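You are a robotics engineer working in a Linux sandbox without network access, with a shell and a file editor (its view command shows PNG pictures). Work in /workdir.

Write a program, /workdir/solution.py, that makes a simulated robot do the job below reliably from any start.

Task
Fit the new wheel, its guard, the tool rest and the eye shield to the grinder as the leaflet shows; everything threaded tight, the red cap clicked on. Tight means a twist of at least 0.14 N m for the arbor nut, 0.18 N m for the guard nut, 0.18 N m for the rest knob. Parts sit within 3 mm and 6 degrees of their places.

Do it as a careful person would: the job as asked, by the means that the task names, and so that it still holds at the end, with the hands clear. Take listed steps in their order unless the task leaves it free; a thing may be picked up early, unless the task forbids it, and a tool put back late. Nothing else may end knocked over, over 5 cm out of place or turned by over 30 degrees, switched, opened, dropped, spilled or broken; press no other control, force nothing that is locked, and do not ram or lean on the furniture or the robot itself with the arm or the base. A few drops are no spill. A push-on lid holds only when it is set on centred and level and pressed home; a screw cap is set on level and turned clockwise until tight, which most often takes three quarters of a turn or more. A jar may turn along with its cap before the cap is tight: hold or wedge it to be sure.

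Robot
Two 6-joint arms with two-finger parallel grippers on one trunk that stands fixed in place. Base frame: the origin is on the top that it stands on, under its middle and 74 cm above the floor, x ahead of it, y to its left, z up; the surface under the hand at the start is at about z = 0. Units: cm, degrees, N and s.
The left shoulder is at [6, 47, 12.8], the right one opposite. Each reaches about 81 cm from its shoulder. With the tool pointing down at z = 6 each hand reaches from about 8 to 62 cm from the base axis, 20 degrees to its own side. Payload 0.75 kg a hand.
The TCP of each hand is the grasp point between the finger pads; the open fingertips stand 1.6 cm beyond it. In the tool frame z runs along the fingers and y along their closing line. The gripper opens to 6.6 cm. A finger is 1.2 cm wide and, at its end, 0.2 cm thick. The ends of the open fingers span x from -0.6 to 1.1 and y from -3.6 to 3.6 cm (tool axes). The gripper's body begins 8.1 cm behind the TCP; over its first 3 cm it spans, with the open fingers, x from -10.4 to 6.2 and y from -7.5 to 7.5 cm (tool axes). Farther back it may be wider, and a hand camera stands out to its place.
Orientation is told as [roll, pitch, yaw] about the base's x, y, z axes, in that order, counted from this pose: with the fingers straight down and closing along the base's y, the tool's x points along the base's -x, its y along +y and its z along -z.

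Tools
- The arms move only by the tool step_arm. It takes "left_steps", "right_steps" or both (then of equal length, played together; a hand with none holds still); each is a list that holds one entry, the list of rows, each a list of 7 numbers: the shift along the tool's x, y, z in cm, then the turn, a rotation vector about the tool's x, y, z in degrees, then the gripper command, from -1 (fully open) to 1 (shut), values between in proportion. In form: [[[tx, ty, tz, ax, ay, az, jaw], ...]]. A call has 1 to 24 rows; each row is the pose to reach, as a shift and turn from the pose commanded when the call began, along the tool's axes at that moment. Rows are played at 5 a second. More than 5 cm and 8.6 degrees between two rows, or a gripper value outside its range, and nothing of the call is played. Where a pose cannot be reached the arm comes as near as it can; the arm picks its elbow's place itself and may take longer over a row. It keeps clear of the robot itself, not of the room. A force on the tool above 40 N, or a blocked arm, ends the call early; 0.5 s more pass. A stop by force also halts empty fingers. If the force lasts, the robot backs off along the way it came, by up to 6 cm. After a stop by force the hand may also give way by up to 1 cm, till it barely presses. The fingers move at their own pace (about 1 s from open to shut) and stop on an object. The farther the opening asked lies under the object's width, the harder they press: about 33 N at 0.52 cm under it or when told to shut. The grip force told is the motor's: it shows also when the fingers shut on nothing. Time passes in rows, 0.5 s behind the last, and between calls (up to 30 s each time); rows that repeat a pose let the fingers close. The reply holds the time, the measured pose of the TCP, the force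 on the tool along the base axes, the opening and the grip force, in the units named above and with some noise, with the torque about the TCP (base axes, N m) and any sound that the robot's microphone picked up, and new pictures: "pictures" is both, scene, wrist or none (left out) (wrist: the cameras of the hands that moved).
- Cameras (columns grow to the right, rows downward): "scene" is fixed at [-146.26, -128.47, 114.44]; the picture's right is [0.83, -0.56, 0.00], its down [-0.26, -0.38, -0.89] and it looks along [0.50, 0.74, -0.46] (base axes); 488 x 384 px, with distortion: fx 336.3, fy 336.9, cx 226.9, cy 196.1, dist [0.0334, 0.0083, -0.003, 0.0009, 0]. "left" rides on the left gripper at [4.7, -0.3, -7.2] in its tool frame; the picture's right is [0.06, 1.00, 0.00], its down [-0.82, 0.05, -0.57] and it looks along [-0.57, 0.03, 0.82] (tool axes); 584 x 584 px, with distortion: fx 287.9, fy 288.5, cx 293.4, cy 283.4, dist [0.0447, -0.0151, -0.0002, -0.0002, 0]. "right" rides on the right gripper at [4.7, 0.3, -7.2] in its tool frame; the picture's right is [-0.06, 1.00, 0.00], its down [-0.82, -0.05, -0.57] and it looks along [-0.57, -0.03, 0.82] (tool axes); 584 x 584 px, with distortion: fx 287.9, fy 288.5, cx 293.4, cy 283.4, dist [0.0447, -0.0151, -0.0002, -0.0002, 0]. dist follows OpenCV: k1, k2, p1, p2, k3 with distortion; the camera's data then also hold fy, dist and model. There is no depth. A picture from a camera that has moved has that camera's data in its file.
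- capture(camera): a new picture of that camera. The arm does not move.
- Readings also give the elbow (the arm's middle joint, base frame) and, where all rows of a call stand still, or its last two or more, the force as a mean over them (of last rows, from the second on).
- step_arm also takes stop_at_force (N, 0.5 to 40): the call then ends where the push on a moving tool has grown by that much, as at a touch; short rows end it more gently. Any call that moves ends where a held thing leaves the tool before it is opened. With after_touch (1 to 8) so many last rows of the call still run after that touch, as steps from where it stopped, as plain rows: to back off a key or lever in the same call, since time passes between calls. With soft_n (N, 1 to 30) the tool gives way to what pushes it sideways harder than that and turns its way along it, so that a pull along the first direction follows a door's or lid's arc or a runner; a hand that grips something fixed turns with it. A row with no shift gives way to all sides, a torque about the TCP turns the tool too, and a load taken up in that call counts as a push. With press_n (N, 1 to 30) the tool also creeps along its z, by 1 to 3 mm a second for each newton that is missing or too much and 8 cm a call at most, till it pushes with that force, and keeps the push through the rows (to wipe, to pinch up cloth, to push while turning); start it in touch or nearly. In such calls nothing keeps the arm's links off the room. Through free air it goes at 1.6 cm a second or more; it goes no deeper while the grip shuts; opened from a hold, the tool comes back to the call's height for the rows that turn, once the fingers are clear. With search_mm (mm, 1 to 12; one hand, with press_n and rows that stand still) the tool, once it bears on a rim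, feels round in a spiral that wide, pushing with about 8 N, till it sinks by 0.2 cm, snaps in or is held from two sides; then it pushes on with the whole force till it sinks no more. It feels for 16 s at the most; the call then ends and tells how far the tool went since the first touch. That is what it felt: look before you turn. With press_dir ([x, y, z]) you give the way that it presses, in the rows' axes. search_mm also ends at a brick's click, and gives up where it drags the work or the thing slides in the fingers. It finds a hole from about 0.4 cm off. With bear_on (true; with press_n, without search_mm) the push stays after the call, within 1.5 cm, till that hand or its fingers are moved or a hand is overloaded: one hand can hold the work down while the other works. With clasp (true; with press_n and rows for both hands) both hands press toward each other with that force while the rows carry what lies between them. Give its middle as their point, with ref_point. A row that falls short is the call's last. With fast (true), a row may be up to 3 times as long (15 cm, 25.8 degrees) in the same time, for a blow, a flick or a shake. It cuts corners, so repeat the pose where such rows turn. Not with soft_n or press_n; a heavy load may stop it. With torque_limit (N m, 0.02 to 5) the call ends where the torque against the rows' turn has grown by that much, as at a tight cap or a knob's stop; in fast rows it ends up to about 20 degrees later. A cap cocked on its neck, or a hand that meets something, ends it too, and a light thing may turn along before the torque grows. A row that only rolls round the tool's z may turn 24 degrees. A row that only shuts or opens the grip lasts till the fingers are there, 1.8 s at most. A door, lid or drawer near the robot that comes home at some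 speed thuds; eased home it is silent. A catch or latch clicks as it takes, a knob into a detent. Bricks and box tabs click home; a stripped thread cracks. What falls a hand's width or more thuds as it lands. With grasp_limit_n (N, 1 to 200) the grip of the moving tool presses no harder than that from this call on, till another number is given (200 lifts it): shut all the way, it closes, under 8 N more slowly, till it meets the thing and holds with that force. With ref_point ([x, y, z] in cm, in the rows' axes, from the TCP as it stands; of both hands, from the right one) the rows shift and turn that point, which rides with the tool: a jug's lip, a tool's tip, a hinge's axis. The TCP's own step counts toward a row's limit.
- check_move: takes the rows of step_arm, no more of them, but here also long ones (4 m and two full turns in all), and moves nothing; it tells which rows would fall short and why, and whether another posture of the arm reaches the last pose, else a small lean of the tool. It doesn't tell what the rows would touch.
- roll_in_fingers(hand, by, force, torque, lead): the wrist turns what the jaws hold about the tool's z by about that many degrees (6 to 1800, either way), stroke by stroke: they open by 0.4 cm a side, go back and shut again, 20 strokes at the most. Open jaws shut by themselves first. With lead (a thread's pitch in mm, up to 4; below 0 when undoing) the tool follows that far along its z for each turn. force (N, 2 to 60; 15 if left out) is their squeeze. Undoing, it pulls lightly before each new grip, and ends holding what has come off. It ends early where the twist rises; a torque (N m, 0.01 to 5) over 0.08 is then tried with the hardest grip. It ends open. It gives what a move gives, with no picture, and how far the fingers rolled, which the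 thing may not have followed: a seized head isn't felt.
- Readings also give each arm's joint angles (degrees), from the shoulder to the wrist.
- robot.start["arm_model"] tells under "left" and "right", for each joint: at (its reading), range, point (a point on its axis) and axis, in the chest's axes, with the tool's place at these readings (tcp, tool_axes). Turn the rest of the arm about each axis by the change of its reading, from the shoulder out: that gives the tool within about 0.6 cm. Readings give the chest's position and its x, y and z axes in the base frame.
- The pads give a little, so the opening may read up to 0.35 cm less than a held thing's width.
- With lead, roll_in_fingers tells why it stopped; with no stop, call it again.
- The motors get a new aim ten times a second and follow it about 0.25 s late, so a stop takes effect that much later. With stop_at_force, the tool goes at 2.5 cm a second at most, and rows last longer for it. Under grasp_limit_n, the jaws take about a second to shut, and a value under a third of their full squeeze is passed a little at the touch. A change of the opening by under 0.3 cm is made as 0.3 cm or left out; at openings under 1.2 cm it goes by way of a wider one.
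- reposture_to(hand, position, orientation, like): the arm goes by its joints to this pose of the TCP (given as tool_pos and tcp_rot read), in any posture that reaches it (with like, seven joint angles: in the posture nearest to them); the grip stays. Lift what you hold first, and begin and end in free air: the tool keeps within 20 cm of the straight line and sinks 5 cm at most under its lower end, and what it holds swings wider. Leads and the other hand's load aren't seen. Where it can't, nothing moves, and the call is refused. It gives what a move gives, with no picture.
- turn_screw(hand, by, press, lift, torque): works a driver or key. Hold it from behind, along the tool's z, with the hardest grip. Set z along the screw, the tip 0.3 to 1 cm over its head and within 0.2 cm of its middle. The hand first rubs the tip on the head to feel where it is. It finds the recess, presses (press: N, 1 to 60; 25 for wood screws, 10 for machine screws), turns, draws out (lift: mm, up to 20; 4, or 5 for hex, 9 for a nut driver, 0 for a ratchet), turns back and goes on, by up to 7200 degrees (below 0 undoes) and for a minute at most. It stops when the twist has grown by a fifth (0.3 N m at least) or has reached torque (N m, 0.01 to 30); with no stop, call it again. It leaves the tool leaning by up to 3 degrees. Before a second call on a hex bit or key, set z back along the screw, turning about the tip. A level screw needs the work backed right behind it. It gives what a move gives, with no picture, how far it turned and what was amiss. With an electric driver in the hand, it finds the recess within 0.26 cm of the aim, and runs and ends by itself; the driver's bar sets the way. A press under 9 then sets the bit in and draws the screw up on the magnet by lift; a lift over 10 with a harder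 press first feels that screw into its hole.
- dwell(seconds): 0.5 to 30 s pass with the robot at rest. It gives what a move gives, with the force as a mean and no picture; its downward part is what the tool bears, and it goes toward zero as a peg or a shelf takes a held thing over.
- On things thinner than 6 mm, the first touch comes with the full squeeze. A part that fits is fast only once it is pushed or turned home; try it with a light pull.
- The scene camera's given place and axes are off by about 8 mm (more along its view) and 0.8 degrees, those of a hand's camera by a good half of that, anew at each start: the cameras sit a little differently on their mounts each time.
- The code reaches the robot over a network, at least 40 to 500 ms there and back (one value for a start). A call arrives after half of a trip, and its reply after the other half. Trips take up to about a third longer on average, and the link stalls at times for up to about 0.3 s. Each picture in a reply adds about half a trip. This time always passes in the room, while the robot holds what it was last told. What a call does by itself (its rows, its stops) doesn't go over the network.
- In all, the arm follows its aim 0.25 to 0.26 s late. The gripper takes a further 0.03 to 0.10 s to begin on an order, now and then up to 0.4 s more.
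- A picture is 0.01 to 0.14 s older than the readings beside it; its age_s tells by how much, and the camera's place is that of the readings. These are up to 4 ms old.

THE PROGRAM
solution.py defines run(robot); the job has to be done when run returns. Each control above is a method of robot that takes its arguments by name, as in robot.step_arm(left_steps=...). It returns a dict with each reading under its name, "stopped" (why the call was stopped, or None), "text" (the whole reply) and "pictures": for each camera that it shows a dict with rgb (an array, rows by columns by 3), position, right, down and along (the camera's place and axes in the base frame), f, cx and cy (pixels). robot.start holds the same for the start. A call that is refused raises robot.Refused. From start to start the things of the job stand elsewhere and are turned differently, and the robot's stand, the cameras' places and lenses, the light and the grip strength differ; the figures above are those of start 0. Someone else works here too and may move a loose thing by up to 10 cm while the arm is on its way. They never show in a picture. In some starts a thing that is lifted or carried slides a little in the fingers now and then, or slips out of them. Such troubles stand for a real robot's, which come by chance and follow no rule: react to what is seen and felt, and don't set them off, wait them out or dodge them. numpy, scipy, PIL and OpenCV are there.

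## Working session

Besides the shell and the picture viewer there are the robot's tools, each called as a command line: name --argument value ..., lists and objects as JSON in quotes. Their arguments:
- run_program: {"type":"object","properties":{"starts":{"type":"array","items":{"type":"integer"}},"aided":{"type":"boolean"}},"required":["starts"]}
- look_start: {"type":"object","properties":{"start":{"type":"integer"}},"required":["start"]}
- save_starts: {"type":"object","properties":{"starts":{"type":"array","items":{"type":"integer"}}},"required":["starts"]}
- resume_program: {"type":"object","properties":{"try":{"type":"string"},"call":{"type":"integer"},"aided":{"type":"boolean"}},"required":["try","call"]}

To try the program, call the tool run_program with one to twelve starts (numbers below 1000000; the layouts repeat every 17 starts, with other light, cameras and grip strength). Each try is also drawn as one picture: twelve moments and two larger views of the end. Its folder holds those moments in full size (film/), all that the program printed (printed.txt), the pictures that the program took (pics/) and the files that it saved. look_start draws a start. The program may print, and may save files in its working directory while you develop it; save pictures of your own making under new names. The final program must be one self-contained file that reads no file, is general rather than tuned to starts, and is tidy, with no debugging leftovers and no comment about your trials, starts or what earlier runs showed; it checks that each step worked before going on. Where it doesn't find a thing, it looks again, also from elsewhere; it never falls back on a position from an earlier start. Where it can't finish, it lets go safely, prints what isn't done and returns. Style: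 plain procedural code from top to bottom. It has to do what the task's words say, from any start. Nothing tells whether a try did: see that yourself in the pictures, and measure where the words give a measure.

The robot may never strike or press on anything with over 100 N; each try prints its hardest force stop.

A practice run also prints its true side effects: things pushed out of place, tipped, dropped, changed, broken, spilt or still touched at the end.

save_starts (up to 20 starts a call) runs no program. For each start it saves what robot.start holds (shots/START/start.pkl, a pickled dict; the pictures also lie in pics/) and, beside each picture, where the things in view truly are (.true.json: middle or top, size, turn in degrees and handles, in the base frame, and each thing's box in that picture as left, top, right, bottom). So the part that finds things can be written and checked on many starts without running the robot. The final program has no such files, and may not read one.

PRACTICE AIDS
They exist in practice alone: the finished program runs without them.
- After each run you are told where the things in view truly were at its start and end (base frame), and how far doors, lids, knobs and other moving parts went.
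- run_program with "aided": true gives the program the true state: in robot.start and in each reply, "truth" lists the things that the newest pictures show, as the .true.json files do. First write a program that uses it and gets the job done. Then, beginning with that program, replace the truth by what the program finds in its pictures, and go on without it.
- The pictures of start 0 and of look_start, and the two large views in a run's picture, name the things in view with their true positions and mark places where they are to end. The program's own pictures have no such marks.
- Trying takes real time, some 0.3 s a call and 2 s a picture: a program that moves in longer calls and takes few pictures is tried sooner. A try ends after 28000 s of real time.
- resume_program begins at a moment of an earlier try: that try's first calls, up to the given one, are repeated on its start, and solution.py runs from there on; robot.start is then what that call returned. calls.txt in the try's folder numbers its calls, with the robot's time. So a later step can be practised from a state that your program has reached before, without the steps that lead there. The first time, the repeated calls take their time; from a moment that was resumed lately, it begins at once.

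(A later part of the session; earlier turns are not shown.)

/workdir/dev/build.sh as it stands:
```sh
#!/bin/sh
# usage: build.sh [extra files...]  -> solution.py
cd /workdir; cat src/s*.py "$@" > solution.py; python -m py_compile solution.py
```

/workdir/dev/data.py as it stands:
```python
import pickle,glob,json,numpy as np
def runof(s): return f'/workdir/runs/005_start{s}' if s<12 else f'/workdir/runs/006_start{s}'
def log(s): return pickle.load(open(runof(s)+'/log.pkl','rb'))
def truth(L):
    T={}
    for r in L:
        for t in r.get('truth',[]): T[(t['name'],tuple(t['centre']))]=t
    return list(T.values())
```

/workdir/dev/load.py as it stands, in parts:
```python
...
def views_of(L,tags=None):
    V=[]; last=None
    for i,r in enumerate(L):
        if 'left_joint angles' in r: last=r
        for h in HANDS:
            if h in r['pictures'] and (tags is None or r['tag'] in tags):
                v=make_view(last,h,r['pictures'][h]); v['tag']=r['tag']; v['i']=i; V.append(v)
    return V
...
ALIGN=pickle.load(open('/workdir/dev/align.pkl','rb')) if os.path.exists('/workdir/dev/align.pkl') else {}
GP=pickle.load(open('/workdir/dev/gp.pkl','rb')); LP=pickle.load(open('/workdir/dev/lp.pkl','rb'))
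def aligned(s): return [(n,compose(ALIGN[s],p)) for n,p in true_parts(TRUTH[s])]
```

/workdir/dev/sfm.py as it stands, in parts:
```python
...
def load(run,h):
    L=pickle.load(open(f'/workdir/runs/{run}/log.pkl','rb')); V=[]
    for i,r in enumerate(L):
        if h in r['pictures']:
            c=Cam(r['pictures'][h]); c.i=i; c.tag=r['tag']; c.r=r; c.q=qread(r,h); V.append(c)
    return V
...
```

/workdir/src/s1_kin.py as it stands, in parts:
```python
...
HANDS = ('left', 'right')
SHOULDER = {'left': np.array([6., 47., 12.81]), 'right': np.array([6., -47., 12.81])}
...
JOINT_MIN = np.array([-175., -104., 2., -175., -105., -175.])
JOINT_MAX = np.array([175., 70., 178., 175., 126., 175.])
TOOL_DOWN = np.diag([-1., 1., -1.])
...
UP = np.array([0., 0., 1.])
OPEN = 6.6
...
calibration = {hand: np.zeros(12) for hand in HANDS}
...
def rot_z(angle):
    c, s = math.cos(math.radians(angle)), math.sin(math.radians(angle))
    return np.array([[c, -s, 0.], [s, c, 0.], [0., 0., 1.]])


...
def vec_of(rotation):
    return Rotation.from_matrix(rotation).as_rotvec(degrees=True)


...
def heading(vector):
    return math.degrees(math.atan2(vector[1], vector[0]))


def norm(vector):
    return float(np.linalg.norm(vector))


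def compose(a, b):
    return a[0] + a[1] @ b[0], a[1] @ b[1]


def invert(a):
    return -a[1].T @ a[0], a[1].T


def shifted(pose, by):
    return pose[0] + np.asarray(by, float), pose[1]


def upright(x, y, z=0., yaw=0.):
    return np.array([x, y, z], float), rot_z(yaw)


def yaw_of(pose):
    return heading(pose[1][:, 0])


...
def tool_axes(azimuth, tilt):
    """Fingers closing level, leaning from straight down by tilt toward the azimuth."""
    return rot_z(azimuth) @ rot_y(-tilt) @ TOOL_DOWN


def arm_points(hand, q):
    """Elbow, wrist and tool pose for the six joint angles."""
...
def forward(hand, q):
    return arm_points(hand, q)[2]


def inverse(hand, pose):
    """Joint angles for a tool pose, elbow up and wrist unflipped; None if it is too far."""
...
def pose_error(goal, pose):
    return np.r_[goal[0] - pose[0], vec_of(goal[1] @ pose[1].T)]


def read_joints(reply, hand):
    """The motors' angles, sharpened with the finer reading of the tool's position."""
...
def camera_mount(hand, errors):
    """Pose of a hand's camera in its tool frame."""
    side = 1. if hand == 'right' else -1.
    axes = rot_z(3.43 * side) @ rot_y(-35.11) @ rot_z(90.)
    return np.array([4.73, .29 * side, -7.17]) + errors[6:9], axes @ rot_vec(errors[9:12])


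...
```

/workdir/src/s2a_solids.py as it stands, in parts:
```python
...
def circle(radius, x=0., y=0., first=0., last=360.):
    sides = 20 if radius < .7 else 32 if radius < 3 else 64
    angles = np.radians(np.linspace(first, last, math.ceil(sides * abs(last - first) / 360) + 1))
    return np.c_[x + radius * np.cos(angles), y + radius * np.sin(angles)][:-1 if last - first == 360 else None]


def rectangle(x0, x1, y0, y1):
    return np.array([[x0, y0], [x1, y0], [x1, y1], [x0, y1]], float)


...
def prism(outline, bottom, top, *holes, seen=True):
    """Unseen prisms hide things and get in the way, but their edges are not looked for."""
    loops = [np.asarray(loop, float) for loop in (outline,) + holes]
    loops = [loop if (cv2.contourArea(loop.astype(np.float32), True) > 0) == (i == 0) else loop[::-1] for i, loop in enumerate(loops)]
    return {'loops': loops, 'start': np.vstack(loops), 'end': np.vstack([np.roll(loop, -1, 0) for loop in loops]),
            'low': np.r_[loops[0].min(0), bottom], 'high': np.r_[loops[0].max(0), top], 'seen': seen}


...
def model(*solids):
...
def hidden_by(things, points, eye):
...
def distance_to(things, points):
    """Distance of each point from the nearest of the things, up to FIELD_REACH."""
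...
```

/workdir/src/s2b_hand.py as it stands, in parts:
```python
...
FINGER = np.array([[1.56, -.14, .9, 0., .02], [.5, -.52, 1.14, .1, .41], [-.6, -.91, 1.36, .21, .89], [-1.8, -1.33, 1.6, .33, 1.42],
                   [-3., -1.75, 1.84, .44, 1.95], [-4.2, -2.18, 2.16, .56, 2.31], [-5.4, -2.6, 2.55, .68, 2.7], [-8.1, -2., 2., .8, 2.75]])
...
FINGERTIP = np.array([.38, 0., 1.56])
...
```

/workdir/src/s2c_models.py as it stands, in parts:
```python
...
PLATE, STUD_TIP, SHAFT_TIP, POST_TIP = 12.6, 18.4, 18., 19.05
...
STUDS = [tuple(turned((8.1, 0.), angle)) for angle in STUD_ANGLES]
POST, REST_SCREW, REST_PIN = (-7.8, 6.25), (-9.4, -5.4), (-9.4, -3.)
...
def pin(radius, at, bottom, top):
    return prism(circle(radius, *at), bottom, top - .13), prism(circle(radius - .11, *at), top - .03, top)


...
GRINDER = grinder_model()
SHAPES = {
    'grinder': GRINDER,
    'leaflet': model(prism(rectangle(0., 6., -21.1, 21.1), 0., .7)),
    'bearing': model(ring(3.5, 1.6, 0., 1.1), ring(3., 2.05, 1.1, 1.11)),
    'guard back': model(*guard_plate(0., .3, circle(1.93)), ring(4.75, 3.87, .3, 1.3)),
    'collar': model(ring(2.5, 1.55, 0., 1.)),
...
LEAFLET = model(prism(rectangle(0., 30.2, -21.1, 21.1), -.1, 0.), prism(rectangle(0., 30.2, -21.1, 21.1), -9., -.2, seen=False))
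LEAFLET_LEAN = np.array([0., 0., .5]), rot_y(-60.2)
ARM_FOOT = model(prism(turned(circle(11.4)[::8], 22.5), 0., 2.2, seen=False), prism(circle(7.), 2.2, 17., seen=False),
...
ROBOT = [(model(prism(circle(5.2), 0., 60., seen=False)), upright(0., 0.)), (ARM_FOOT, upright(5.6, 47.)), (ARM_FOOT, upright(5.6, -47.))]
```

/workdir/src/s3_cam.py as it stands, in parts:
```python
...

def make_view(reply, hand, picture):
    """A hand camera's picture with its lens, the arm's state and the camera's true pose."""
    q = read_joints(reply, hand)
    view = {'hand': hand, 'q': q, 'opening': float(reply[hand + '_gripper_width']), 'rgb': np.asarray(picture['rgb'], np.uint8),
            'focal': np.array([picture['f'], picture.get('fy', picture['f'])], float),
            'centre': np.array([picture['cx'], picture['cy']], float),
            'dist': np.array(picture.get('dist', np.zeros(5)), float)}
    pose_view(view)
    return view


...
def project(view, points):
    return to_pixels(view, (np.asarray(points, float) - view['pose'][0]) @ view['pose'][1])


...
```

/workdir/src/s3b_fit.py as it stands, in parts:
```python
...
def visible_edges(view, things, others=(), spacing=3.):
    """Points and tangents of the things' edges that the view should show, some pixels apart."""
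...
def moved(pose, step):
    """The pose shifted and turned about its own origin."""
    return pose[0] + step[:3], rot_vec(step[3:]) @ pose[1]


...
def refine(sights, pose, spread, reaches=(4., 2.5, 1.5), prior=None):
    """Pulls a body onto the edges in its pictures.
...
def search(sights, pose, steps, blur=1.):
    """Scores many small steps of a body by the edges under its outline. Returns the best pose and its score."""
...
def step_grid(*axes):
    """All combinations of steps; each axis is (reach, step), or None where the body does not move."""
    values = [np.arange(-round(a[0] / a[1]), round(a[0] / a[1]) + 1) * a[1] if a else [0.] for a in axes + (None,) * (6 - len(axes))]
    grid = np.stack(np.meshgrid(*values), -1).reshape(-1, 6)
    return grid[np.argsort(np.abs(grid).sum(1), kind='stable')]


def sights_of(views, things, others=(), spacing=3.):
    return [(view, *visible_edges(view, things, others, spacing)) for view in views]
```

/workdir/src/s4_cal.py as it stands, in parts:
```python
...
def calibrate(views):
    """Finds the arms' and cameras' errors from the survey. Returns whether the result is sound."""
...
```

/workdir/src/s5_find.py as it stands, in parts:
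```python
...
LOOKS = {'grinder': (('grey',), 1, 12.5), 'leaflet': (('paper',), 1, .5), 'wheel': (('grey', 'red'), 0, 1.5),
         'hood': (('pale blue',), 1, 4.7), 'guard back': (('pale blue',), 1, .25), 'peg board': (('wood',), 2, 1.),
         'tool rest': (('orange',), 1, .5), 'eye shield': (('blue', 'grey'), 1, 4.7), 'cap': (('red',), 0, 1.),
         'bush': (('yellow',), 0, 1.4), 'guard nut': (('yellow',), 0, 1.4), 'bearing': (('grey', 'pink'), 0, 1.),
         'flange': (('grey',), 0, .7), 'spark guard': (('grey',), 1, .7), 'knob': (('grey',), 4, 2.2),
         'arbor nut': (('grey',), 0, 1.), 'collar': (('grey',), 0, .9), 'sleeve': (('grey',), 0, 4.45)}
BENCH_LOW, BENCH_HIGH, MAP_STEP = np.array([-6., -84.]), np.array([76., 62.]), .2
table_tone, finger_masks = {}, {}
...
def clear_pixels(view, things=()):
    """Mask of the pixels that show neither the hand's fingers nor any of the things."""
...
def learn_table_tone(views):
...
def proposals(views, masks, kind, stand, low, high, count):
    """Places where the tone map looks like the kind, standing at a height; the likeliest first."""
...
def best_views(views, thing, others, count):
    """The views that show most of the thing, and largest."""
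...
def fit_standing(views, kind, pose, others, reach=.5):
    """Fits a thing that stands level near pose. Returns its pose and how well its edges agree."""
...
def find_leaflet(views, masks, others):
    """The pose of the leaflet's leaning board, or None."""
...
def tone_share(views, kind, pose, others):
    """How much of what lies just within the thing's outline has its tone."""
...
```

```bash
cd /workdir
python - <<'E'
s=open('/workdir/src/s5_find.py').read()
s=s.replace("'eye shield': (('blue', 'grey'), 1, 4.7)","'eye shield': (('blue',), 1, 4.)")
s+='''

def overlap(kind, pose, others):
    shape = SHAPES[kind]
    return distance_to(others, pose[0] + shape['edges'][::7, :3] @ pose[1].T).min() < -.25 or any(
        norm((pose[0] - origin)[:2]) < 1. and abs(pose[0][2] - origin[2]) < 2. for _, (origin, _) in others)


def candidates(views, masks, kind, others, low, high, count):
    """Fits of the kind at its likeliest places: (score, kind, pose)."""
    found = []
    for stand in STANDS.get(kind, (0.,)):
        for pose in proposals(views, masks, kind, stand, low, high, 22 if kind == 'eye shield' else count):
            near = best_views(views, (SHAPES[kind], pose), others, 4)
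            if near:
                pose, agreement = fit_standing(near, kind, pose, others)
                doubt = min(1., tone_share(near, kind, pose, others) / .3) * (1 - .15 * (len(near) < min(2, len(views))))
                found.append((agreement * doubt, kind, pose))
    return found


def find_parts(views, wanted, others, low=BENCH_LOW, high=BENCH_HIGH):
    """Looks for the wanted kinds (one entry a piece) among the other things. Returns the parts that it found."""
    parts, others = [], list(others)
    for group in (('wheel', 'hood', 'guard back'), tuple(LOOKS)[5:]):
        masks = [clear_pixels(view, others) for view in views]
        found = [entry for kind in group if kind in wanted for entry in candidates(views, masks, kind, others, low, high, wanted.count(kind) + 7)]
        for score, kind, pose in sorted(found, key=lambda entry: -entry[0]):
            if score > FOUND and sum(part['kind'] == kind for part in parts) < wanted.count(kind) and not overlap(kind, pose, others):
                parts.append({'kind': kind, 'pose': pose, 'score': score})
                others.append((SHAPES[kind], pose))
                if kind == 'wheel' and pose[0][2] > 1:
                    parts.append({'kind': 'block', 'pose': upright(*pose[0][:2]), 'score': score})
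                    others.append((SHAPES['block'], parts[-1]['pose']))
    return parts
'''
s=s.replace("BENCH_LOW, BENCH_HIGH, MAP_STEP =","STANDS = {'wheel': (3., 0.), 'sleeve': (0., 1.2)}\nFOUND = .5\nBENCH_LOW, BENCH_HIGH, MAP_STEP =")
open('/workdir/src/s5_find.py','w').write(s)
s=open('/workdir/src/s2c_models.py').read()
s=s.replace("LEAFLET_LEAN =","LEAFLET_FOOT = model(prism(rectangle(0., 20., -21.1, 21.1), 0., .6, seen=False))\nLEAFLET_LEAN =")
open('/workdir/src/s2c_models.py','w').write(s)
E
cat > src/s6_room.py <<'E'


# ----------------------------------------------------------------------------- what stands where, and room to move

scene = {'grinder': None, 'fixed': list(ROBOT), 'loose': [], 'fitted': [], 'bare': None}
# For each arm: the motors' angles and pose commanded, the opening read and asked, and the part held with its pose in the tool frame.
arms = {hand: {'q': None, 'command': None, 'opening': OPEN, 'asked': OPEN, 'part': None, 'hold': None} for hand in HANDS}

# The rail, the hand's camera, the housing across from it and the wrist, as x, y and z ranges in the tool frame.
HAND_BOXES = ((-2.2, 2.2, -7.5, 7.5, -10.8, -8.1), (2., 6.2, -1.5, 1.5, -10.5, -6.7), (-11.2, -2., -2.3, 2.3, -15., -9.8), (-3.2, 3.2, -3.8, 3.8, -23., -10.8))
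FOREARM_SHAPE = model(prism(circle(3.6)[::4], -3., 33., seen=False))


def finger_points():
    """Points on one finger, each with the room that it needs."""
    points = []
    for z in (1.56, 1.25, .9, .5, 0., -.6, -1.2, -1.8, -2.6, -3.4, -4.3, -5.3, -6.5):
        far, near, inner, outer = [np.interp(-z, -FINGER[:, 0], FINGER[:, k]) for k in range(1, 5)]
        step = .45 if z > -.1 else .8 if z > -2 else 1.2
        xs, ys = np.linspace(far, near, math.ceil((near - far) / step) + 1), np.linspace(inner, outer, math.ceil((outer - inner - .05) / step) + 1)
        points += [(x, y, z, .05 * (1.56 - z)) for x in xs for y in ys if x in (far, near) or y in (inner, outer)]
    return np.array(points)


def box_balls():
    balls = []
    for box in HAND_BOXES:
        axes = [np.linspace(low + 1.2, high - 1.2, math.ceil((high - low - 2.4) / 2.3) + 1) for low, high in np.reshape(box, (3, 2))]
        balls += [(x, y, z, 2.2) for x in axes[0] for y in axes[1] for z in axes[2]]
    return np.array(balls)


FINGER_POINTS, BOX_BALLS = finger_points(), box_balls()


def hand_balls(opening, every=1):
    finger = FINGER_POINTS[::every] + (0., opening / 2, 0., 0.)
    return np.vstack([finger, finger * (1, -1, 1, 1), BOX_BALLS])


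def part_balls(kind, hold, count=150):
    points = SHAPES[kind]['edges'][:, :3]
    points = points[::max(1, len(points) // count)]
    return np.c_[hold[0] + points @ hold[1].T, np.zeros(len(points))]


def hand_shape(opening):
    """A hand as a model in its tool frame."""
    solids = [prism(rectangle(*box[:4]), *box[4:], seen=False) for box in HAND_BOXES]
    for tipward, back in zip(FINGER, FINGER[1:]):
        for side in (-1, 1):
            solids.append(prism(rectangle(back[1], back[2], side * (opening / 2 + tipward[3]), side * (opening / 2 + back[4])), back[0], tipward[0], seen=False))
    return model(*solids)


def limb(start, end):
    way = (end - start) / norm(end - start)
    across = np.cross(way, (.6, .8, .01))
    across /= norm(across)
    return FOREARM_SHAPE, (start, np.c_[across, np.cross(way, across), way])


def arm_things(hand, q=None):
    """An arm with what it holds, as it stands or at the true joint angles q."""
    arm = arms[hand]
    elbow, wrist, tool = arm_points(hand, arm['q'] + calibration[hand][:6] if q is None else q)
    found = [(hand_shape(arm['opening']), tool), limb(elbow, wrist), limb(SHOULDER[hand], elbow)]
    return found + ([(SHAPES[arm['part']['kind']], compose(tool, arm['hold']))] if arm['part'] else [])


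def other(hand):
    return HANDS[hand == 'left']


def assembly():
    return [(GRINDER, scene['grinder'])] + [(SHAPES[part['kind']], part['pose']) for part in scene['fitted']]


def things(*without):
    """All that stands on the bench, but for the given parts."""
    parts = [part for part in scene['loose'] + scene['fitted'] if all(part is not left_out for left_out in without)]
    return scene['fixed'] + [(SHAPES[part['kind']], part['pose']) for part in parts]


def clearance(balls, poses, obstacles):
    """For each pose of the tool, the least room between its balls and the obstacles or the table."""
    origins, axes = np.array([pose[0] for pose in poses], np.float32), np.array([pose[1] for pose in poses], np.float32)
    points = origins[:, None] + np.float32(balls[:, :3]) @ axes.transpose(0, 2, 1)
    over_table = points[..., 2] + 1.5 * (balls[:, 3] < .1)
    return (np.minimum(distance_to(obstacles, points), over_table) - balls[:, 3]).min(1)


def strain(hand, pose):
    """How awkward a pose is for the arm; infinite where it is out of reach."""
    q = inverse(hand, pose)
    if q is None or q[2] < 33. or q[4] < 10. or (q < JOINT_MIN + 9).any() or (q > JOINT_MAX - 9).any() or abs(q[0]) > 125 or abs(q[3]) > 110:
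        return math.inf
    return (max(0., 62. - q[2]) / 22) ** 2 + (max(0., 25. - q[4]) / 12) ** 2 + (max(0., abs(q[3]) - 45) / 45) ** 2 + (max(0., q[2] - 150) / 15) ** 2


def crowding(room):
    return np.where(room > .02, (np.maximum(.9 - room, 0) / .45) ** 2, math.inf)


def path_is_clear(hand, path, obstacles, room):
    """Whether the arm keeps that much room along joint angles; at the two ends it may be as close as it is there."""
    arm, poses, limbs = arms[hand], [], []
    for start, end in zip(path, path[1:]):
        for q in np.linspace(start, end, math.ceil(np.abs((end - start) * (1., 1., .8, .4, .4, .25)).max() / 1.5) + 2):
            elbow, wrist, tool = arm_points(hand, q)
            poses.append(tool)
            limbs.append(np.linspace(elbow, wrist, 8))
    balls = hand_balls(max(arm['opening'], arm['asked'] * (arm['part'] is None)), 3)
    if arm['part']:
        balls = np.vstack([balls, part_balls(arm['part']['kind'], arm['hold'])])
    found = clearance(balls, poses, obstacles)
    tips = np.array([pose[0] for pose in poses])
    allowed = np.minimum(room, np.min([found[end] - .15 + .25 * np.linalg.norm(tips - tips[end], axis=1) for end in (0, -1)], 0))
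    return bool((found >= allowed).all()) and distance_to(obstacles, np.array(limbs)).min() > 3.9


def raised(hand, q, height):
    """The hand with its turn kept, lifted to a height and drawn in as far as that needs."""
    position, axes = forward(hand, q)
    inward = (SHOULDER[hand] - position) * (1, 1, 0)
    for share in (0., .06, .12, .2, .3):
        pose = np.r_[(position + share * inward)[:2], max(height, position[2])], axes
        if strain(hand, pose) < math.inf:
            return inverse(hand, pose)
    return q


def route(hand, start, end, obstacles):
    """Joint angles to pass through between two postures, or None."""
    routes = [[start, end]]
    for height in (14., 24., 30., 36.):
        first, last = raised(hand, start, height), raised(hand, end, height)
        routes += [[start, last, end], [start, first, end], [start, first, last, end]]
    tucked = [np.array([q[0], -25., 100., 0., 85., q[5]]) for q in (start, end)]
    for height in (0., 24., 30.):
        routes.append([start, raised(hand, start, height), *tucked, raised(hand, end, height), end])
    for room in (1.7, .8):
        for path in routes:
            if path_is_clear(hand, path, obstacles, room):
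                return path
    return None
E
cat > src/s7_plan.py <<'E'


# ----------------------------------------------------------------------------- the job and how its parts are held

SHAFT = (0., 0.)
# In the leaflet's order: the kind, where it goes in the grinder's frame, and the height at which it first meets a pin.
STEPS = [('bearing', SHAFT, 12., SHAFT_TIP), ('guard back', SHAFT, PLATE, STUD_TIP), ('collar', SHAFT, 13.1, SHAFT_TIP),
         ('flange', SHAFT, 14.1, SHAFT_TIP), ('bush', SHAFT, 14.9, SHAFT_TIP), ('wheel', SHAFT, 14.9, SHAFT_TIP),
         ('flange', SHAFT, 16.5, SHAFT_TIP), ('arbor nut', SHAFT, 17.3, SHAFT_TIP), *[('sleeve', stud, 12.9, STUD_TIP) for stud in STUDS],
         ('hood', SHAFT, 12.9, STUD_TIP), *[('guard nut', stud, 17.7, STUD_TIP) for stud in STUDS],
         ('tool rest', REST_SCREW, PLATE, 14.1), ('knob', REST_SCREW, 13.3, 14.1), ('spark guard', POST, PLATE, POST_TIP),
         ('eye shield', POST, 13.4, POST_TIP), ('cap', POST, 18.2, POST_TIP)]
# A grip: its middle, the direction of the faces gripped (None: round), their distance, and how low the fingers go.
GRIPS = {'bearing': [(0., 0., None, 3.5, .25)], 'guard back': [(0., 0., None, 4.75, .42)], 'collar': [(0., 0., None, 2.5, .2)],
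         'flange': [(0., 0., None, 4.4, .1)], 'bush': [(0., 0., None, 2.5, .45)], 'wheel': [(0., 3.7, 0., 5.1, .85)],
         'arbor nut': [(0., 0., None, 3., .2)], 'sleeve': [(0., 0., None, 1.3, 2.8)], 'hood': [(0., 0., None, 4.4, 4.95)],
         'guard nut': [(0., 0., None, 2.58, .5)], 'tool rest': [(.7, 3.985, 0., .47, 3.4)], 'knob': [(0., 0., 45., 2.5, 1.2)],
         'spark guard': [(1.75, -1.75, -45., .28, 2.5)], 'eye shield': [(.15, 0., 0., 1.7, 3.3), (0., .15, 90., 1.7, 3.3), (-2.1, -1.76, 40., .3, 3.)],
         'cap': [(0., 0., None, 1.7, .3)]}
TILTS = (0., 10., 20., 30., 40., 50., -10., -20., -30.)
TURN_STEP, BACK_OFF, EASE = 12., 6., .3
grasp_lists = {}


def seat_of(step):
    return compose(scene['grinder'], upright(*step[1], step[2]))


def turns_of(kind):
    repeats = LOOKS[kind][1]
    return np.arange(0., 360., 360. / repeats if repeats else TURN_STEP)


def grasp_pose(grip, azimuth, tilt):
    """The tool's pose in the part's frame."""
    axes = tool_axes(azimuth, tilt)
    return np.array([grip[0], grip[1], grip[4] + .52 * abs(math.sin(math.radians(tilt)))]) - axes @ FINGERTIP, axes


def grasps_of(kind):
    """All ways to hold a kind in which the hand stays clear of the part itself."""
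    if kind not in grasp_lists:
        grasp_lists[kind] = []
        for rank, grip in enumerate(GRIPS[kind]):
            azimuths = (grip[2], grip[2] + 180.) if grip[2] is not None else np.arange(0., 360., TURN_STEP) if LOOKS[kind][1] else (0.,)
            for azimuth, tilt in ((azimuth, tilt) for azimuth in azimuths for tilt in TILTS):
                pose = grasp_pose(grip, azimuth, tilt)
                balls = hand_balls(min(OPEN, grip[3] + 1.))
                balls[:, 3] *= balls[:, 2] < 0
                if clearance(balls, [shifted(pose, 20 * UP)], [(SHAPES[kind], upright(0., 0., 20.))])[0] > -.03:
                    cost = (max(0., abs(tilt) - 10) / 22) ** 2 + .5 * (tilt < 0) + 1.5 * (rank > 1)
                    grasp_lists[kind].append({'pose': pose, 'width': grip[3], 'tilt': tilt, 'cost': cost})
    return grasp_lists[kind]


def backed(pose, by):
    return shifted(pose, -by * pose[1][:, 2])


def pick_path(tool):
    return [tool, backed(tool, 1.), backed(tool, 2.5), backed(tool, BACK_OFF)]


def lift_path(tool, pose):
    lifted = shifted(tool, (2.2 if .5 < pose[0][2] < 2 else .8) * UP)
    return [lifted, backed(lifted, 2.), backed(lifted, BACK_OFF - 1.)]


def place_path(tool, rise):
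    return [shifted(tool, height * UP) for height in (0., rise / 3, 2 * rise / 3, rise)] + [backed(tool, 2.), backed(tool, BACK_OFF)]


def rated(hand, kind, pose, grasps, path_of, gaps, obstacles, carried=None):
    """For each grasp its best turn on a part at pose: (cost, the part's pose so turned, opening)."""
    best = [(math.inf, None, None)] * len(grasps)
    for width in {grasp['width'] for grasp in grasps}:
        options = []
        for index, grasp in enumerate(grasps):
            for turn in turns_of(kind) if grasp['width'] == width else ():
                stand = pose[0], pose[1] @ rot_z(turn)
                path = path_of(compose(stand, grasp['pose']))
                cost = strain(hand, path[0])
                cost = cost if cost == math.inf else max(cost, *(strain(hand, tool) for tool in path[3:]))
                if cost < math.inf:
                    options.append((index, stand, path, cost))
        for gap in gaps if options else ():
            opening = min(OPEN, width + 2 * gap)
            rooms = clearance(hand_balls(opening), [tool for option in options for tool in option[2]], obstacles).reshape(len(options), -1).min(1)
            for (index, stand, path, cost), crowded in zip(options, crowding(rooms)):
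                cost = cost + crowded + 3 * (gaps[0] - gap)
                if cost < best[index][0] and (carried is None or carried(grasps[index], path[0])):
                    best[index] = cost, stand, opening
    return best


def picks(hand, kind, pose, obstacles):
    def carried(grasp, tool):
        return clearance(part_balls(kind, invert(grasp['pose'])), lift_path(tool, pose)[1:], obstacles).min() > .1

    return rated(hand, kind, pose, grasps_of(kind), pick_path, (.9, .45), obstacles, carried)


def release_pose(step):
    """Where the part is let go: at its seat, or as far down as the fingers can follow it."""
    return shifted(seat_of(step), {'bearing': .4, 'wheel': 1.}.get(step[0], 0.) * UP)


def placings(hand, step, grasps, obstacles):
    rise = max(step[3] + 2., 19.6) - release_pose(step)[0][2]
    return rated(hand, step[0], release_pose(step), grasps, lambda tool: place_path(tool, rise), (EASE,), obstacles)


def best_pair(kind, takes, gives):
    """The cheapest grasp that serves at both ends: (cost, grasp, the take, the give)."""
    return min(((grasp['cost'] + take[0] + give[0], grasp, take, give) for grasp, take, give in zip(grasps_of(kind), takes, gives)), key=lambda entry: entry[0])
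E
cat > /tmp/t5.py <<'E'
exec(open('/workdir/dev/load.py').read())
for k in GRIPS: print(k,len(grasps_of(k)),sorted({g['tilt'] for g in grasps_of(k)}),end='; ') if sys.argv[1]=='0' else None
print()
for s in map(int,sys.argv[1:]):
    t=time.time()
    scene.update(grinder=GP[s],fixed=ROBOT+[(GRINDER,GP[s]),(LEAFLET,LP[s])],loose=[{'kind':n,'pose':p} for n,p in aligned(s)],fitted=[]); o=[]
    for step in STEPS:
        kind=step[0]; R=[]
        G={h:placings(h,step,grasps_of(kind),things()) for h in HANDS}
        for part in [p for p in scene['loose'] if p['kind']==kind]:
            for h in HANDS:
                T=picks(h,kind,part['pose'],things(part)); R.append((*best_pair(kind,T,G[h]),h,part,min(t[0] for t in T)))
        if R:
            b=min(R,key=lambda r:r[0]); scene['loose']=[p for p in scene['loose'] if p is not b[5]]
            o.append(f"{kind[:2]+kind[-1]}:{b[4][0]}{b[1]['tilt']:.0f}/{b[0]:.1f}" if b[0]<6 else f"[{kind} {b[0]:.1f} pick {min(r[6] for r in R):.1f} place {min(g[0] for h in HANDS for g in G[h]):.1f}]")
        scene['fitted'].append({'kind':kind,'pose':seat_of(step)})
    print(s,round(time.time()-t),*o,flush=True)
E
python /tmp/t5.py 0 1 2 & python /tmp/t5.py 3 10 15; wait
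```

```text
3 8 beg:r20/4.0 guk:l30/3.0 [collar inf pick 0.0 place inf] fle:r30/2.4 buh:r20/1.4 [wheel inf pick 0.0 place inf] fle:l30/4.1 art:r20/2.8 sle:r50/4.4 sle:r40/3.6 sle:r10/0.3 hod:r30/1.2 gut:r30/2.2 gut:r30/1.9 gut:r10/0.1 tot:r20/0.3 knb:r10/0.1 [spark guard inf pick 0.0 place 3.4] eyd:l20/0.6 cap:l20/1.3
bearing 9 [-30.0, -20.0, -10.0, 0.0, 10.0, 20.0, 30.0, 40.0, 50.0]; guard back 270 [-30.0, -20.0, -10.0, 0.0, 10.0, 20.0, 30.0, 40.0, 50.0]; collar 9 [-30.0, -20.0, -10.0, 0.0, 10.0, 20.0, 30.0, 40.0, 50.0]; flange 9 [-30.0, -20.0, -10.0, 0.0, 10.0, 20.0, 30.0, 40.0, 50.0]; bush 9 [-30.0, -20.0, -10.0, 0.0, 10.0, 20.0, 30.0, 40.0, 50.0]; wheel 14 [-30.0, -20.0, -10.0, 0.0, 10.0, 20.0, 30.0]; arbor nut 9 [-30.0, -20.0, -10.0, 0.0, 10.0, 20.0, 30.0, 40.0, 50.0]; sleeve 9 [-30.0, -20.0, -10.0, 0.0, 10.0, 20.0, 30.0, 40.0, 50.0]; hood 270 [-30.0, -20.0, -10.0, 0.0, 10.0, 20.0, 30.0, 40.0, 50.0]; guard nut 9 [-30.0, -20.0, -10.0, 0.0, 10.0, 20.0, 30.0, 40.0, 50.0]; tool rest 18 [-30.0, -20.0, -10.0, 0.0, 10.0, 20.0, 30.0, 40.0, 50.0]; knob 18 [-30.0, -20.0, -10.0, 0.0, 10.0, 20.0, 30.0, 40.0, 50.0]; spark guard 18 [-30.0, -20.0, -10.0, 0.0, 10.0, 20.0, 30.0, 40.0, 50.0]; eye shield 41 [-30.0, -20.0, -10.0, 0.0, 10.0, 20.0, 30.0, 40.0, 50.0]; cap 9 [-30.0, -20.0, -10.0, 0.0, 10.0, 20.0, 30.0, 40.0, 50.0]; 
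0 9 beg:l30/4.6 guk:l-30/2.5 [collar inf pick 0.0 place inf] fle:r30/2.3 buh:r20/1.4 [wheel inf pick 0.0 place inf] fle:l30/4.1 [arbor nut 8.9 pick 3.9 place 2.4] sle:r50/4.3 sle:l20/1.0 sle:r10/0.3 hod:r30/1.2 gut:r30/2.1 gut:l20/0.3 gut:r10/0.1 tot:r20/0.3 knb:r10/0.2 [spark guard inf pick 0.0 place 3.2] eyd:l10/1.0 cap:r30/2.1
10 10 beg:l20/3.9 guk:l20/1.5 [collar inf pick 0.0 place inf] fle:l20/1.7 buh:l20/1.3 [wheel inf pick 0.0 place inf] fle:l20/3.5 art:l20/3.3 [sleeve 6.7 pick 0.0 place 1.0] [sleeve 6.4 pick 0.0 place 0.3] sle:r40/4.7 hod:r40/2.3 gut:l30/2.0 gut:l-30/1.4 gut:r20/0.3 tot:r30/1.8 knb:r10/0.1 [spark guard inf pick 0.0 place 2.3] eyd:l10/0.6 cap:l10/1.1
1 10 beg:r30/4.4 guk:r20/1.9 cor:r0/3.8 fle:r10/1.4 buh:r0/1.0 [wheel inf pick 0.0 place inf] fle:r30/5.0 art:r10/2.4 sle:r10/0.5 sle:r0/0.3 sle:r0/0.3 hod:r10/0.3 gut:r10/0.4 gut:r10/0.3 gut:r10/0.1 tot:r0/0.1 knb:r10/0.1 spd:r10/2.3 eyd:r10/0.6 cap:r20/1.3
15 8 beg:l30/4.8 guk:l-30/3.0 [collar inf pick 0.0 place inf] fle:r20/2.1 buh:l30/1.9 [wheel inf pick 0.0 place inf] fle:l30/4.2 art:r20/2.9 sle:r50/4.7 sle:l20/0.6 sle:r10/0.3 hod:r30/1.3 gut:r30/2.4 gut:l20/0.3 gut:r10/0.1 tot:r20/0.4 knb:r-30/1.3 [spark guard inf pick 0.0 place 3.4] eyd:l20/0.6 cap:l20/1.4
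2 12 beg:l10/3.8 guk:l20/1.3 [collar inf pick 0.0 place inf] fle:l20/1.6 buh:l-30/3.5 [wheel inf pick 0.0 place inf] fle:l20/3.4 art:l20/2.7 sle:r50/4.1 sle:l50/4.0 sle:r10/0.4 hod:r30/1.4 gut:l30/1.5 gut:l20/0.6 gut:r30/1.2 tot:r30/1.4 knb:r10/0.1 [spark guard inf pick inf place 2.3] eyd:l10/0.6 cap:l20/1.5
```

```bash
cd /workdir && python - <<'E'
exec(open('/workdir/dev/load.py').read())
D=[]
for f in sorted(glob.glob('runs/00[4-9]_start*/log.pkl')):
    L=pickle.load(open(f,'rb'))
    if '007' in f: continue
    for h in HANDS:
        prev=None; sg=np.zeros(6)
        for r in L[1:]:
            if h not in r['cmd'] or h+'_joint angles' not in r: continue
            qc=inverse(h,r['cmd'][h]); q=read_joints(r,h)
            if qc is None: continue
            if prev is not None and np.abs(qc-prev).max()>3:
                e,w,(t,_)=arm_points(h,q); u=rot_z(q[0])[:,0]; hd=lambda a,b:(a-b)@u
                D.append((f,h,qc-q,np.clip((qc-prev)/2,-1,1),hd(e,SHOULDER[h]),hd(w,e),hd(t,w),(t-w)@rot_z(q[0])[:,1],q))
            prev=qc
print(len(D))
lag=np.array([d[2] for d in D]); sg=np.array([d[3] for d in D]); G=np.array([d[4:8] for d in D])
for j in range(6):
    X=np.c_[np.ones(len(D)),G,sg[:,j],sg[:,j]*G[:,:3].sum(1)]; c=np.linalg.lstsq(X,lag[:,j],rcond=None)[0]; print(j,np.round(c,3).tolist(),'sd',lag[:,j].std().round(2),(lag[:,j]-X@c).std().round(2))
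for f in sorted({d[0] for d in D}):
    k=[i for i,d in enumerate(D) if d[0]==f and d[1]=='right']
    if len(k)>8:
        X=np.c_[G[k,:3].sum(1)/50,sg[k,1],np.ones(len(k))]; print(f[5:17],np.linalg.lstsq(X,lag[k,1],rcond=None)[0],end=' ')
E
```

```text
546
0 [0.593, 0.002, -0.019, -0.01, -0.018, -0.521, 0.017] sd 0.5 0.48
1 [1.593, -0.038, -0.063, 0.015, 0.008, 0.325, 0.014] sd 0.89 0.39
2 [1.165, 0.021, -0.048, -0.011, -0.011, 0.57, -0.005] sd 0.57 0.39
3 [-5.502, -0.006, 0.187, -0.013, -0.009, 0.436, -0.006] sd 0.86 0.81
4 [0.936, -0.017, -0.031, 0.008, 0.013, 0.337, -0.003] sd 0.39 0.29
5 [6.706, 0.002, -0.228, 0.025, 0.001, -0.383, 0.019] sd 0.86 0.74
004_start0/l [-1.5   1.12  0.66] 004_start1/l [-1.74  0.86  0.64] 004_start2/l [-1.95  0.81  1.02] 005_start0/l [-0.84  0.76  0.33] 005_start1/l [-1.23  0.88  0.29] 005_start10/ [-1.1   0.82  0.41] 005_start11/ [-0.8   0.78  0.16] 005_start2/l [-0.73  0.72  0.43] 005_start3/l [-2.04  0.9   0.83] 005_start4/l [-1.81  0.9   0.76] 005_start5/l [-1.16  0.61  0.57] 005_start6/l [-1.53  0.83  0.56] 005_start7/l [-1.15  0.82  0.46] 005_start8/l [-0.96  0.66  0.27] 005_start9/l [-0.22  0.69 -0.15] 006_start12/ [ 1.22  0.7  -0.92] 006_start13/ [-0.88  0.83  0.28] 006_start14/ [-1.15  0.8   0.61] 006_start15/ [ 0.51  0.81 -0.45] 006_start16/ [-0.94  0.72  0.44] 008_start0/l [-114.69    0.39  122.31] 
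```

```bash
cd /workdir && cat > src/s6b_move.py <<'E'


# ----------------------------------------------------------------------------- moving the arms

# How far a joint trails its command through friction, whichever way it goes.
PLAY = np.array([.22, .65, .32, .22, .2, .12])


def sag(hand, q):
    """What has to be added to the joints' command to bear the arm's weight."""
    tool = forward(hand, q)
    reach = norm((tool[0] - 8 * tool[1][:, 2] - SHOULDER[hand])[:2])
    return np.array([0., .55 - .036 * reach, -.15, 0., 0., 0.])


def note(reply):
    for hand in HANDS:
        if hand + '_joint angles' in reply:
            arms[hand].update(q=read_joints(reply, hand), opening=float(reply[hand + '_gripper_width']))
    return reply


def joints(hand):
    return arms[hand]['q'] + calibration[hand][:6]


def tool_pose(hand):
    return forward(hand, joints(hand))


def held_pose(hand):
    return compose(tool_pose(hand), arms[hand]['hold'])


def play(robot, commands, **options):
    """Sends each hand's commanded poses as rows, in as many calls as that takes."""
    length = max(len(poses) for poses in commands.values())
    for first in range(0, length, 24):
        steps = {}
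        for hand, poses in commands.items():
            poses, (origin, axes) = (poses + poses[-1:] * length)[:length][first:first + 24], arms[hand]['command']
            jaw = min(1., max(-1., 1 - 2 * arms[hand]['asked'] / OPEN))
            steps[hand + '_steps'] = [[[*map(float, (pose[0] - origin) @ axes), *map(float, vec_of(axes.T @ pose[1])), jaw] for pose in poses]]
            arms[hand]['command'] = poses[-1]
        last = first + 24 >= length
        reply = note(robot.step_arm(**steps, **{key: value for key, value in options.items() if last or key != 'pictures'}))
        if reply['stopped']:
            for hand in commands:
                arms[hand]['command'] = forward(hand, arms[hand]['q'])
            break
    return reply


def commands_for(hand, path, trust=.6):
    """Commanded poses that take the soft joints along a path of true joint angles."""
    q = arms[hand]['q']
    lag = inverse(hand, arms[hand]['command']) - q - sag(hand, q)
    slack = np.clip(lag, -PLAY, PLAY)
    rest, commands = np.clip(lag - slack, -trust, trust), [arms[hand]['command']]
    for goal in np.array(path) - calibration[hand][:6]:
        slack, q = np.clip(slack + 2.5 * (goal - q), -PLAY, PLAY), goal
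        pose = forward(hand, q + sag(hand, q) + slack + rest)
        step = pose_error(pose, commands[-1])
        count = math.ceil(max(norm(step[:3]) / 4.7, norm(step[3:]) / 8.3, 1e-6))
        commands += [moved(pose, -step * (count - 1 - i) / count) for i in range(count)]
    return commands[1:]


def paced(hand, corners):
    """Joint angles, one a row, through the corners of a route; slow at its two ends."""
    dense = np.vstack([np.linspace(a, b, math.ceil(np.abs(b - a).max() / 2) + 2)[1:] for a, b in zip(corners, corners[1:])] )
    dense = np.vstack([corners[0], dense])
    steps = np.array([pose_error(forward(hand, b), forward(hand, a)) for a, b in zip(dense, dense[1:])])
    run = np.r_[0, np.cumsum(np.maximum(np.linalg.norm(steps[:, :3], axis=1) / 3.8, np.linalg.norm(steps[:, 3:], axis=1) / 7.8) + 1e-6)]
    count = math.ceil(run[-1] + 2.2)
    pace = np.minimum(1., np.minimum(np.arange(count) + 1.2, count - np.arange(count) - .5) / 2.5)
    return [np.array([np.interp(at, run, column) for column in dense.T]) for at in np.cumsum(pace) / pace.sum() * run[-1]]


def travel(robot, hand, pose, obstacles, **options):
    """Takes the tool to a pose by a clear route. Returns the reply, or None where there is no route."""
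    goal = inverse(hand, pose)
    corners = None if goal is None else route(hand, joints(hand), goal, obstacles + arm_things(other(hand)))
    return corners and play(robot, {hand: commands_for(hand, paced(hand, corners), 0.)}, **options)


def line_of(hand, start, poses, speed):
    path = []
    for pose in poses:
        step = pose_error(pose, start)
        count = math.ceil(max(norm(step[:3]) / speed, norm(step[3:]) / 7., 1e-6))
        path += [inverse(hand, moved(start, step * (i + 1) / count)) for i in range(count)]
        start = pose
    return [q for q in path if q is not None] or [joints(hand)]


def glide(robot, hand, poses, speed=1., trust=.6, **options):
    """Takes the tool through poses in straight lines, at so many cm a row."""
    return play(robot, {hand: commands_for(hand, line_of(hand, tool_pose(hand), poses, speed), trust)}, **options)


def set_jaws(robot, hand, opening, **options):
    arms[hand]['asked'] = opening
    return play(robot, {hand: [arms[hand]['command']]}, **options)


def settle_command(robot, hand):
    """Makes the command known exactly again; only in free air."""
    q = arms[hand]['q']
    pose = forward(hand, q + sag(hand, q))
    angles = Rotation.from_matrix(pose[1] @ TOOL_DOWN.T).as_euler('xyz', degrees=True)
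    note(robot.reposture_to(hand=hand, position=pose[0].tolist(), orientation=angles.tolist()))
    arms[hand]['command'] = pose


def look(robot, hand, reply=None):
    """The hand's view, from the reply where that holds one, else from a new picture."""
    pictures = reply['pictures'] if reply and hand in (reply.get('pictures') or {}) else robot.capture(camera=hand)['pictures']
    return make_view(hand, arms[hand]['q'], arms[hand]['opening'], pictures[hand])
E
python - <<'E'
s=open('/workdir/src/s3_cam.py').read()
s=s.replace('''def make_view(reply, hand, picture):''','''def make_view(hand, q, opening, picture):''').replace('''    q = read_joints(reply, hand)
''','').replace("float(reply[hand + '_gripper_width'])","opening")
open('/workdir/src/s3_cam.py','w').write(s)
s=open('/workdir/dev/load.py').read()
s=s.replace("make_view(last,h,r['pictures'][h])","make_view(h,read_joints(last,h),float(last[h+'_gripper_width']),r['pictures'][h])")
open('/workdir/dev/load.py','w').write(s)
E
cat > src/s8_survey.py <<'E'


# ----------------------------------------------------------------------------- looking the bench over

# Poses of the left hand (place, azimuth, tilt) and its opening; the right hand mirrors them half a round later.
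SURVEY = [((44., 22., 27.), -80., 20., OPEN), ((35., 14., 27.), -45., 15., OPEN), ((30., 18., 28.), 10., 10., 0.), ((18., 14., 28.), -70., 5., OPEN),
          ((14., 22., 28.), 0., 0., OPEN), ((18., 26., 28.), -130., 5., OPEN), ((30., 34., 29.), -75., 10., 0.), ((30., 36., 29.), 55., 10., 3.3),
          ((30., 47., 31.), 0., 0., OPEN), ((20., 66., 28.), 35., -5., OPEN), ((42., 58., 29.), 20., 5., OPEN), ((42., 36., 29.), -10., 0., OPEN)]
PARKED = (24., 44., 31.), -10., 0.
WANTED = [step[0] for step in STEPS] + ['peg board']


def sided(hand, place, azimuth, tilt):
    side = 1. if hand == 'left' else -1.
    return np.array(place) * (1., side, 1.), tool_axes(side * azimuth, tilt)


def survey(robot):
    views = []
    for index in range(len(SURVEY)):
        commands = {}
        for hand, stop in (('left', SURVEY[index]), ('right', SURVEY[index - 6])):
            arms[hand]['asked'] = stop[3]
            commands[hand] = commands_for(hand, paced(hand, [joints(hand), inverse(hand, sided(hand, *stop[:3]))]), 0.)
            commands[hand] += commands[hand][-1:]
        reply = play(robot, commands, pictures='wrist')
        views += [look(robot, hand, reply) for hand in HANDS]
    return views


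def find_grinder(views):
    masks, found = [clear_pixels(view, ROBOT) for view in views], [(.38, None)]
    for pose in proposals(views, masks, 'grinder', 0., BENCH_LOW, BENCH_HIGH, 4):
        near = best_views(views, (GRINDER, pose), [], 6)
        found.append(fit_standing(near, 'grinder', pose, [])[::-1])
    return max(found, key=lambda entry: entry[0])[1]


def learn_scene(views):
    """Finds what stands on the bench. Returns whether the grinder is among it."""
    learn_table_tone(views)
    scene['grinder'] = find_grinder(views)
    if scene['grinder'] is None:
        return False
    scene['fixed'] = ROBOT + [(GRINDER, scene['grinder'])]
    board = find_leaflet(views, [clear_pixels(view, things()) for view in views], things())
    if board is not None:
        scene['fixed'] += [(LEAFLET, board), (LEAFLET_FOOT, upright(*board[0][:2], 0., yaw_of(board)))]
    scene['loose'] = find_parts(views, WANTED, things())
    return True


def park(robot, hand):
    pose = sided(hand, *PARKED)
    if not arms[hand]['part']:
        arms[hand]['asked'] = OPEN
    return norm(tool_pose(hand)[0] - pose[0]) < 4 or travel(robot, hand, pose, things()) is not None
E
cat > src/s9_handle.py <<'E'


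# ----------------------------------------------------------------------------- picking up

def pick_up(robot, hand, part, grasp, stand, opening):
    """Looks at the part from close by, grips it and lifts it. Returns whether it is held."""
    arm, kind = arms[hand], part['kind']
    arm['asked'] = OPEN
    reply = travel(robot, hand, backed(compose(stand, grasp['pose']), BACK_OFF), things(), pictures='wrist')
    if not reply:
        return False
    pose, agreement = fit_standing([look(robot, hand, reply)], kind, stand, things(part), .8)
    part.update(pose=pose, score=agreement)
    tool = compose(pose, grasp['pose'])
    arm['asked'] = opening
    for back, speed in ((2.5, 1.), (1.1, .5), (.35, .3), (0., .2)):
        glide(robot, hand, [backed(tool, back)], speed)
    set_jaws(robot, hand, 0.)
    hold = compose(invert(tool_pose(hand)), pose)
    arm.update(part=part, hold=shifted(hold, (0., (invert(grasp['pose'])[0] - hold[0])[1], 0.)), grasp=grasp)
    scene['loose'] = [loose for loose in scene['loose'] if loose is not part]
    glide(robot, hand, lift_path(tool_pose(hand), pose), .6)
    return abs(arm['opening'] - grasp['width'] + .12) < .4


# ----------------------------------------------------------------------------- watching the work

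def watch_pose(hand, target, worker_poses, part_thing):
    """Where the free hand sees best what the other one does at the target."""
    worker = other(hand)
    bodies = [arm_things(worker, inverse(worker, pose)) for pose in worker_poses]
    shape, (origin, axes) = part_thing
    rim = origin + shape['edges'][::len(shape['edges']) // 40, :3] @ axes.T
    points = np.vstack([rim[~hidden_by([part_thing], rim + (0, 0, .03), rim.mean(0) + 30 * UP)][:30], np.linspace(target - .6 * UP, target + UP, 12)])
    first_sight = (target - compose(worker_poses[0], camera_mount(worker, calibration[worker]))[0])[:2]
    mount, options = camera_mount(hand, calibration[hand]), []
    for azimuth, tilt, distance in ((a, t, d) for a in np.arange(-180., 180., 15.) for t in (15., 30., 42.) for d in (15., 18., 22., 27., 34.)):
        axes = tool_axes(azimuth, tilt)
        eye = target - distance * axes @ mount[1][:, 2]
        pose = eye - axes @ mount[0], axes
        cost = strain(hand, pose) / 3 + (distance / 16) ** 2 + 2 * math.cos(math.radians(azimuth - heading(first_sight))) ** 2 + .3 * (tilt < 20)
        if cost < math.inf:
            options.append((cost, pose, eye))
    best = math.inf, None
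    for cost, pose, eye in sorted(options, key=lambda option: option[0]):
        if cost < best[0]:
            cost += 3 * hidden_by(bodies[0][:1] + assembly(), points + .04 * UP, eye).mean()
            if cost < best[0] and clearance(hand_balls(OPEN, 3), [pose], things() + sum(bodies, []))[0] > 2.:
                best = cost, pose
    return best[1]


def anchor(view, others):
    """Sets the view's pose right against the grinder and what is fitted to it."""
    top = shifted(scene['grinder'], 15. * UP)
    pose, _ = search(sights_of([view], assembly(), others, 6.), top, step_grid((.3, .1), (.3, .1), (.3, .1)))
    view['pose'] = compose(compose(top, invert(pose)), view['pose'])
    pose, agreement, _ = refine(sights_of([view], assembly(), others), top, [.15, .15, .15, .25, .25, .25], (2.5, 1.5))
    view['pose'] = compose(compose(top, invert(pose)), view['pose'])
    view['tool'] = compose(view['pose'], invert(camera_mount(view['hand'], calibration[view['hand']])))
    return agreement


def measure_held(robot, hand, reply=None):
    """Fits the held part in both hands' views and corrects its hold by that. Returns how well its edges agree."""
    arm, shape = arms[hand], SHAPES[arms[hand]['part']['kind']]
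    views = [look(robot, hand, reply), look(robot, other(hand), reply)]
    pose, body = held_pose(hand), arm_things(hand)[0]
    anchor(views[0], [(shape, pose)])
    anchor(views[1], [(shape, pose), body])

    def sights(pose):
        return sights_of(views[:1], [(shape, pose)], assembly()) + sights_of(views[1:], [(shape, pose)], assembly() + [body])

    prior = pose
    pose, _ = search(sights(pose), pose, step_grid((.5, .1), (.5, .1), (.4, .1)))
    for reaches in ((4., 2.5), (2., 1.5)):
        pose, agreement, _ = refine(sights(pose), pose, [.3, .3, .3, 3., 3., 2. * (LOOKS[arm['part']['kind']][1] > 0)], reaches, prior)
    arm['hold'] = compose(invert(tool_pose(hand)), pose)
    return agreement, views
E
cat > dev/dbg.py <<'E'


import pickle,time,os
np.set_printoptions(precision=2,suppress=True,linewidth=200)
OUT=open('out.txt','w'); CALLS=[]; T0=time.time()
def say(*a): print(len(CALLS),*a,file=OUT,flush=True)
class Spy:
    def __init__(s,r): s.r=r; s.start=r.start; s.Refused=r.Refused; s.last=r.start
    def __getattr__(s,n):
        f=getattr(s.r,n)
        def g(**k):
            r=f(**k); CALLS.append((n,{a:b for a,b in k.items() if not a.endswith('_steps')},[h for h in HANDS if h+'_steps' in k],{h:arms[h]['command'] for h in HANDS},{a:b for a,b in r.items() if a not in('pictures','text')}))
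            if 'time' in r and n!='capture': s.last=r
            odd={a:r[a] for a in r if not a.startswith(('left_','right_','chest')) and 'joints allow' not in a and a not in('text','truth','pictures','time','stops so far') and r[a] is not None}
            if odd and n!='capture': say('  !',n,odd)
            return r
        return g
def dump(name='state'):
    strip=lambda T:[(('GRINDER' if m is GRINDER else 'LEAFLET' if m is LEAFLET else 'LEAFLET_FOOT'),p) for m,p in T[3:]]
    pickle.dump(dict(cal=calibration,scene={**scene,'fixed':strip(scene['fixed'])},arms=arms,tone=table_tone,n=len(CALLS)),open(name+'.pkl','wb'))
def restore(f):
    d=pickle.load(open(f,'rb')); calibration.update(d['cal']); table_tone.update(d['tone']); arms.update(d['arms']); scene.update(d['scene']); scene['fixed']=ROBOT+[(globals()[n],p) for n,p in d['scene']['fixed']]
def savecalls(): pickle.dump(CALLS,open('calls.pkl','wb'))
def shot(name,view,T,others=(),k=1.5):
    im=cv2.resize(view['rgb'][...,::-1],None,fx=k,fy=k,interpolation=cv2.INTER_CUBIC); im=(255*(im/255.)**.75).astype(np.uint8)
    for t,col in T:
        for p in (project(view,visible_edges(view,t,[x for u,_ in T if u is not t for x in u]+list(others))[0])+.5)*k-.5: cv2.circle(im,(int(p[0]*16),int(p[1]*16)),8,col,-1,cv2.LINE_AA,4)
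    cv2.imwrite(name+'.jpg',im[::-1,::-1],[1,88])
def keepviews(name,views,**k): pickle.dump(dict(views=views,**k),open(name+'.pkl','wb'))
E
cat > dev/e3.py <<'E'
def run(robot):
    robot=Spy(robot); note(robot.start)
    for h in HANDS: settle_command(robot,h)
    V=survey(robot); say('cal',calibrate(V),time.time()-T0); say(learn_scene(V),time.time()-T0)
    say([(p['kind'],round(p['score'],2)) for p in scene['loose']])
    for h in HANDS: say(park(robot,h))
    dump(); say('parked'); keepviews('survey',V)
    savecalls()
E
dev/build.sh dev/dbg.py dev/e3.py
```

```text
(no output)
```

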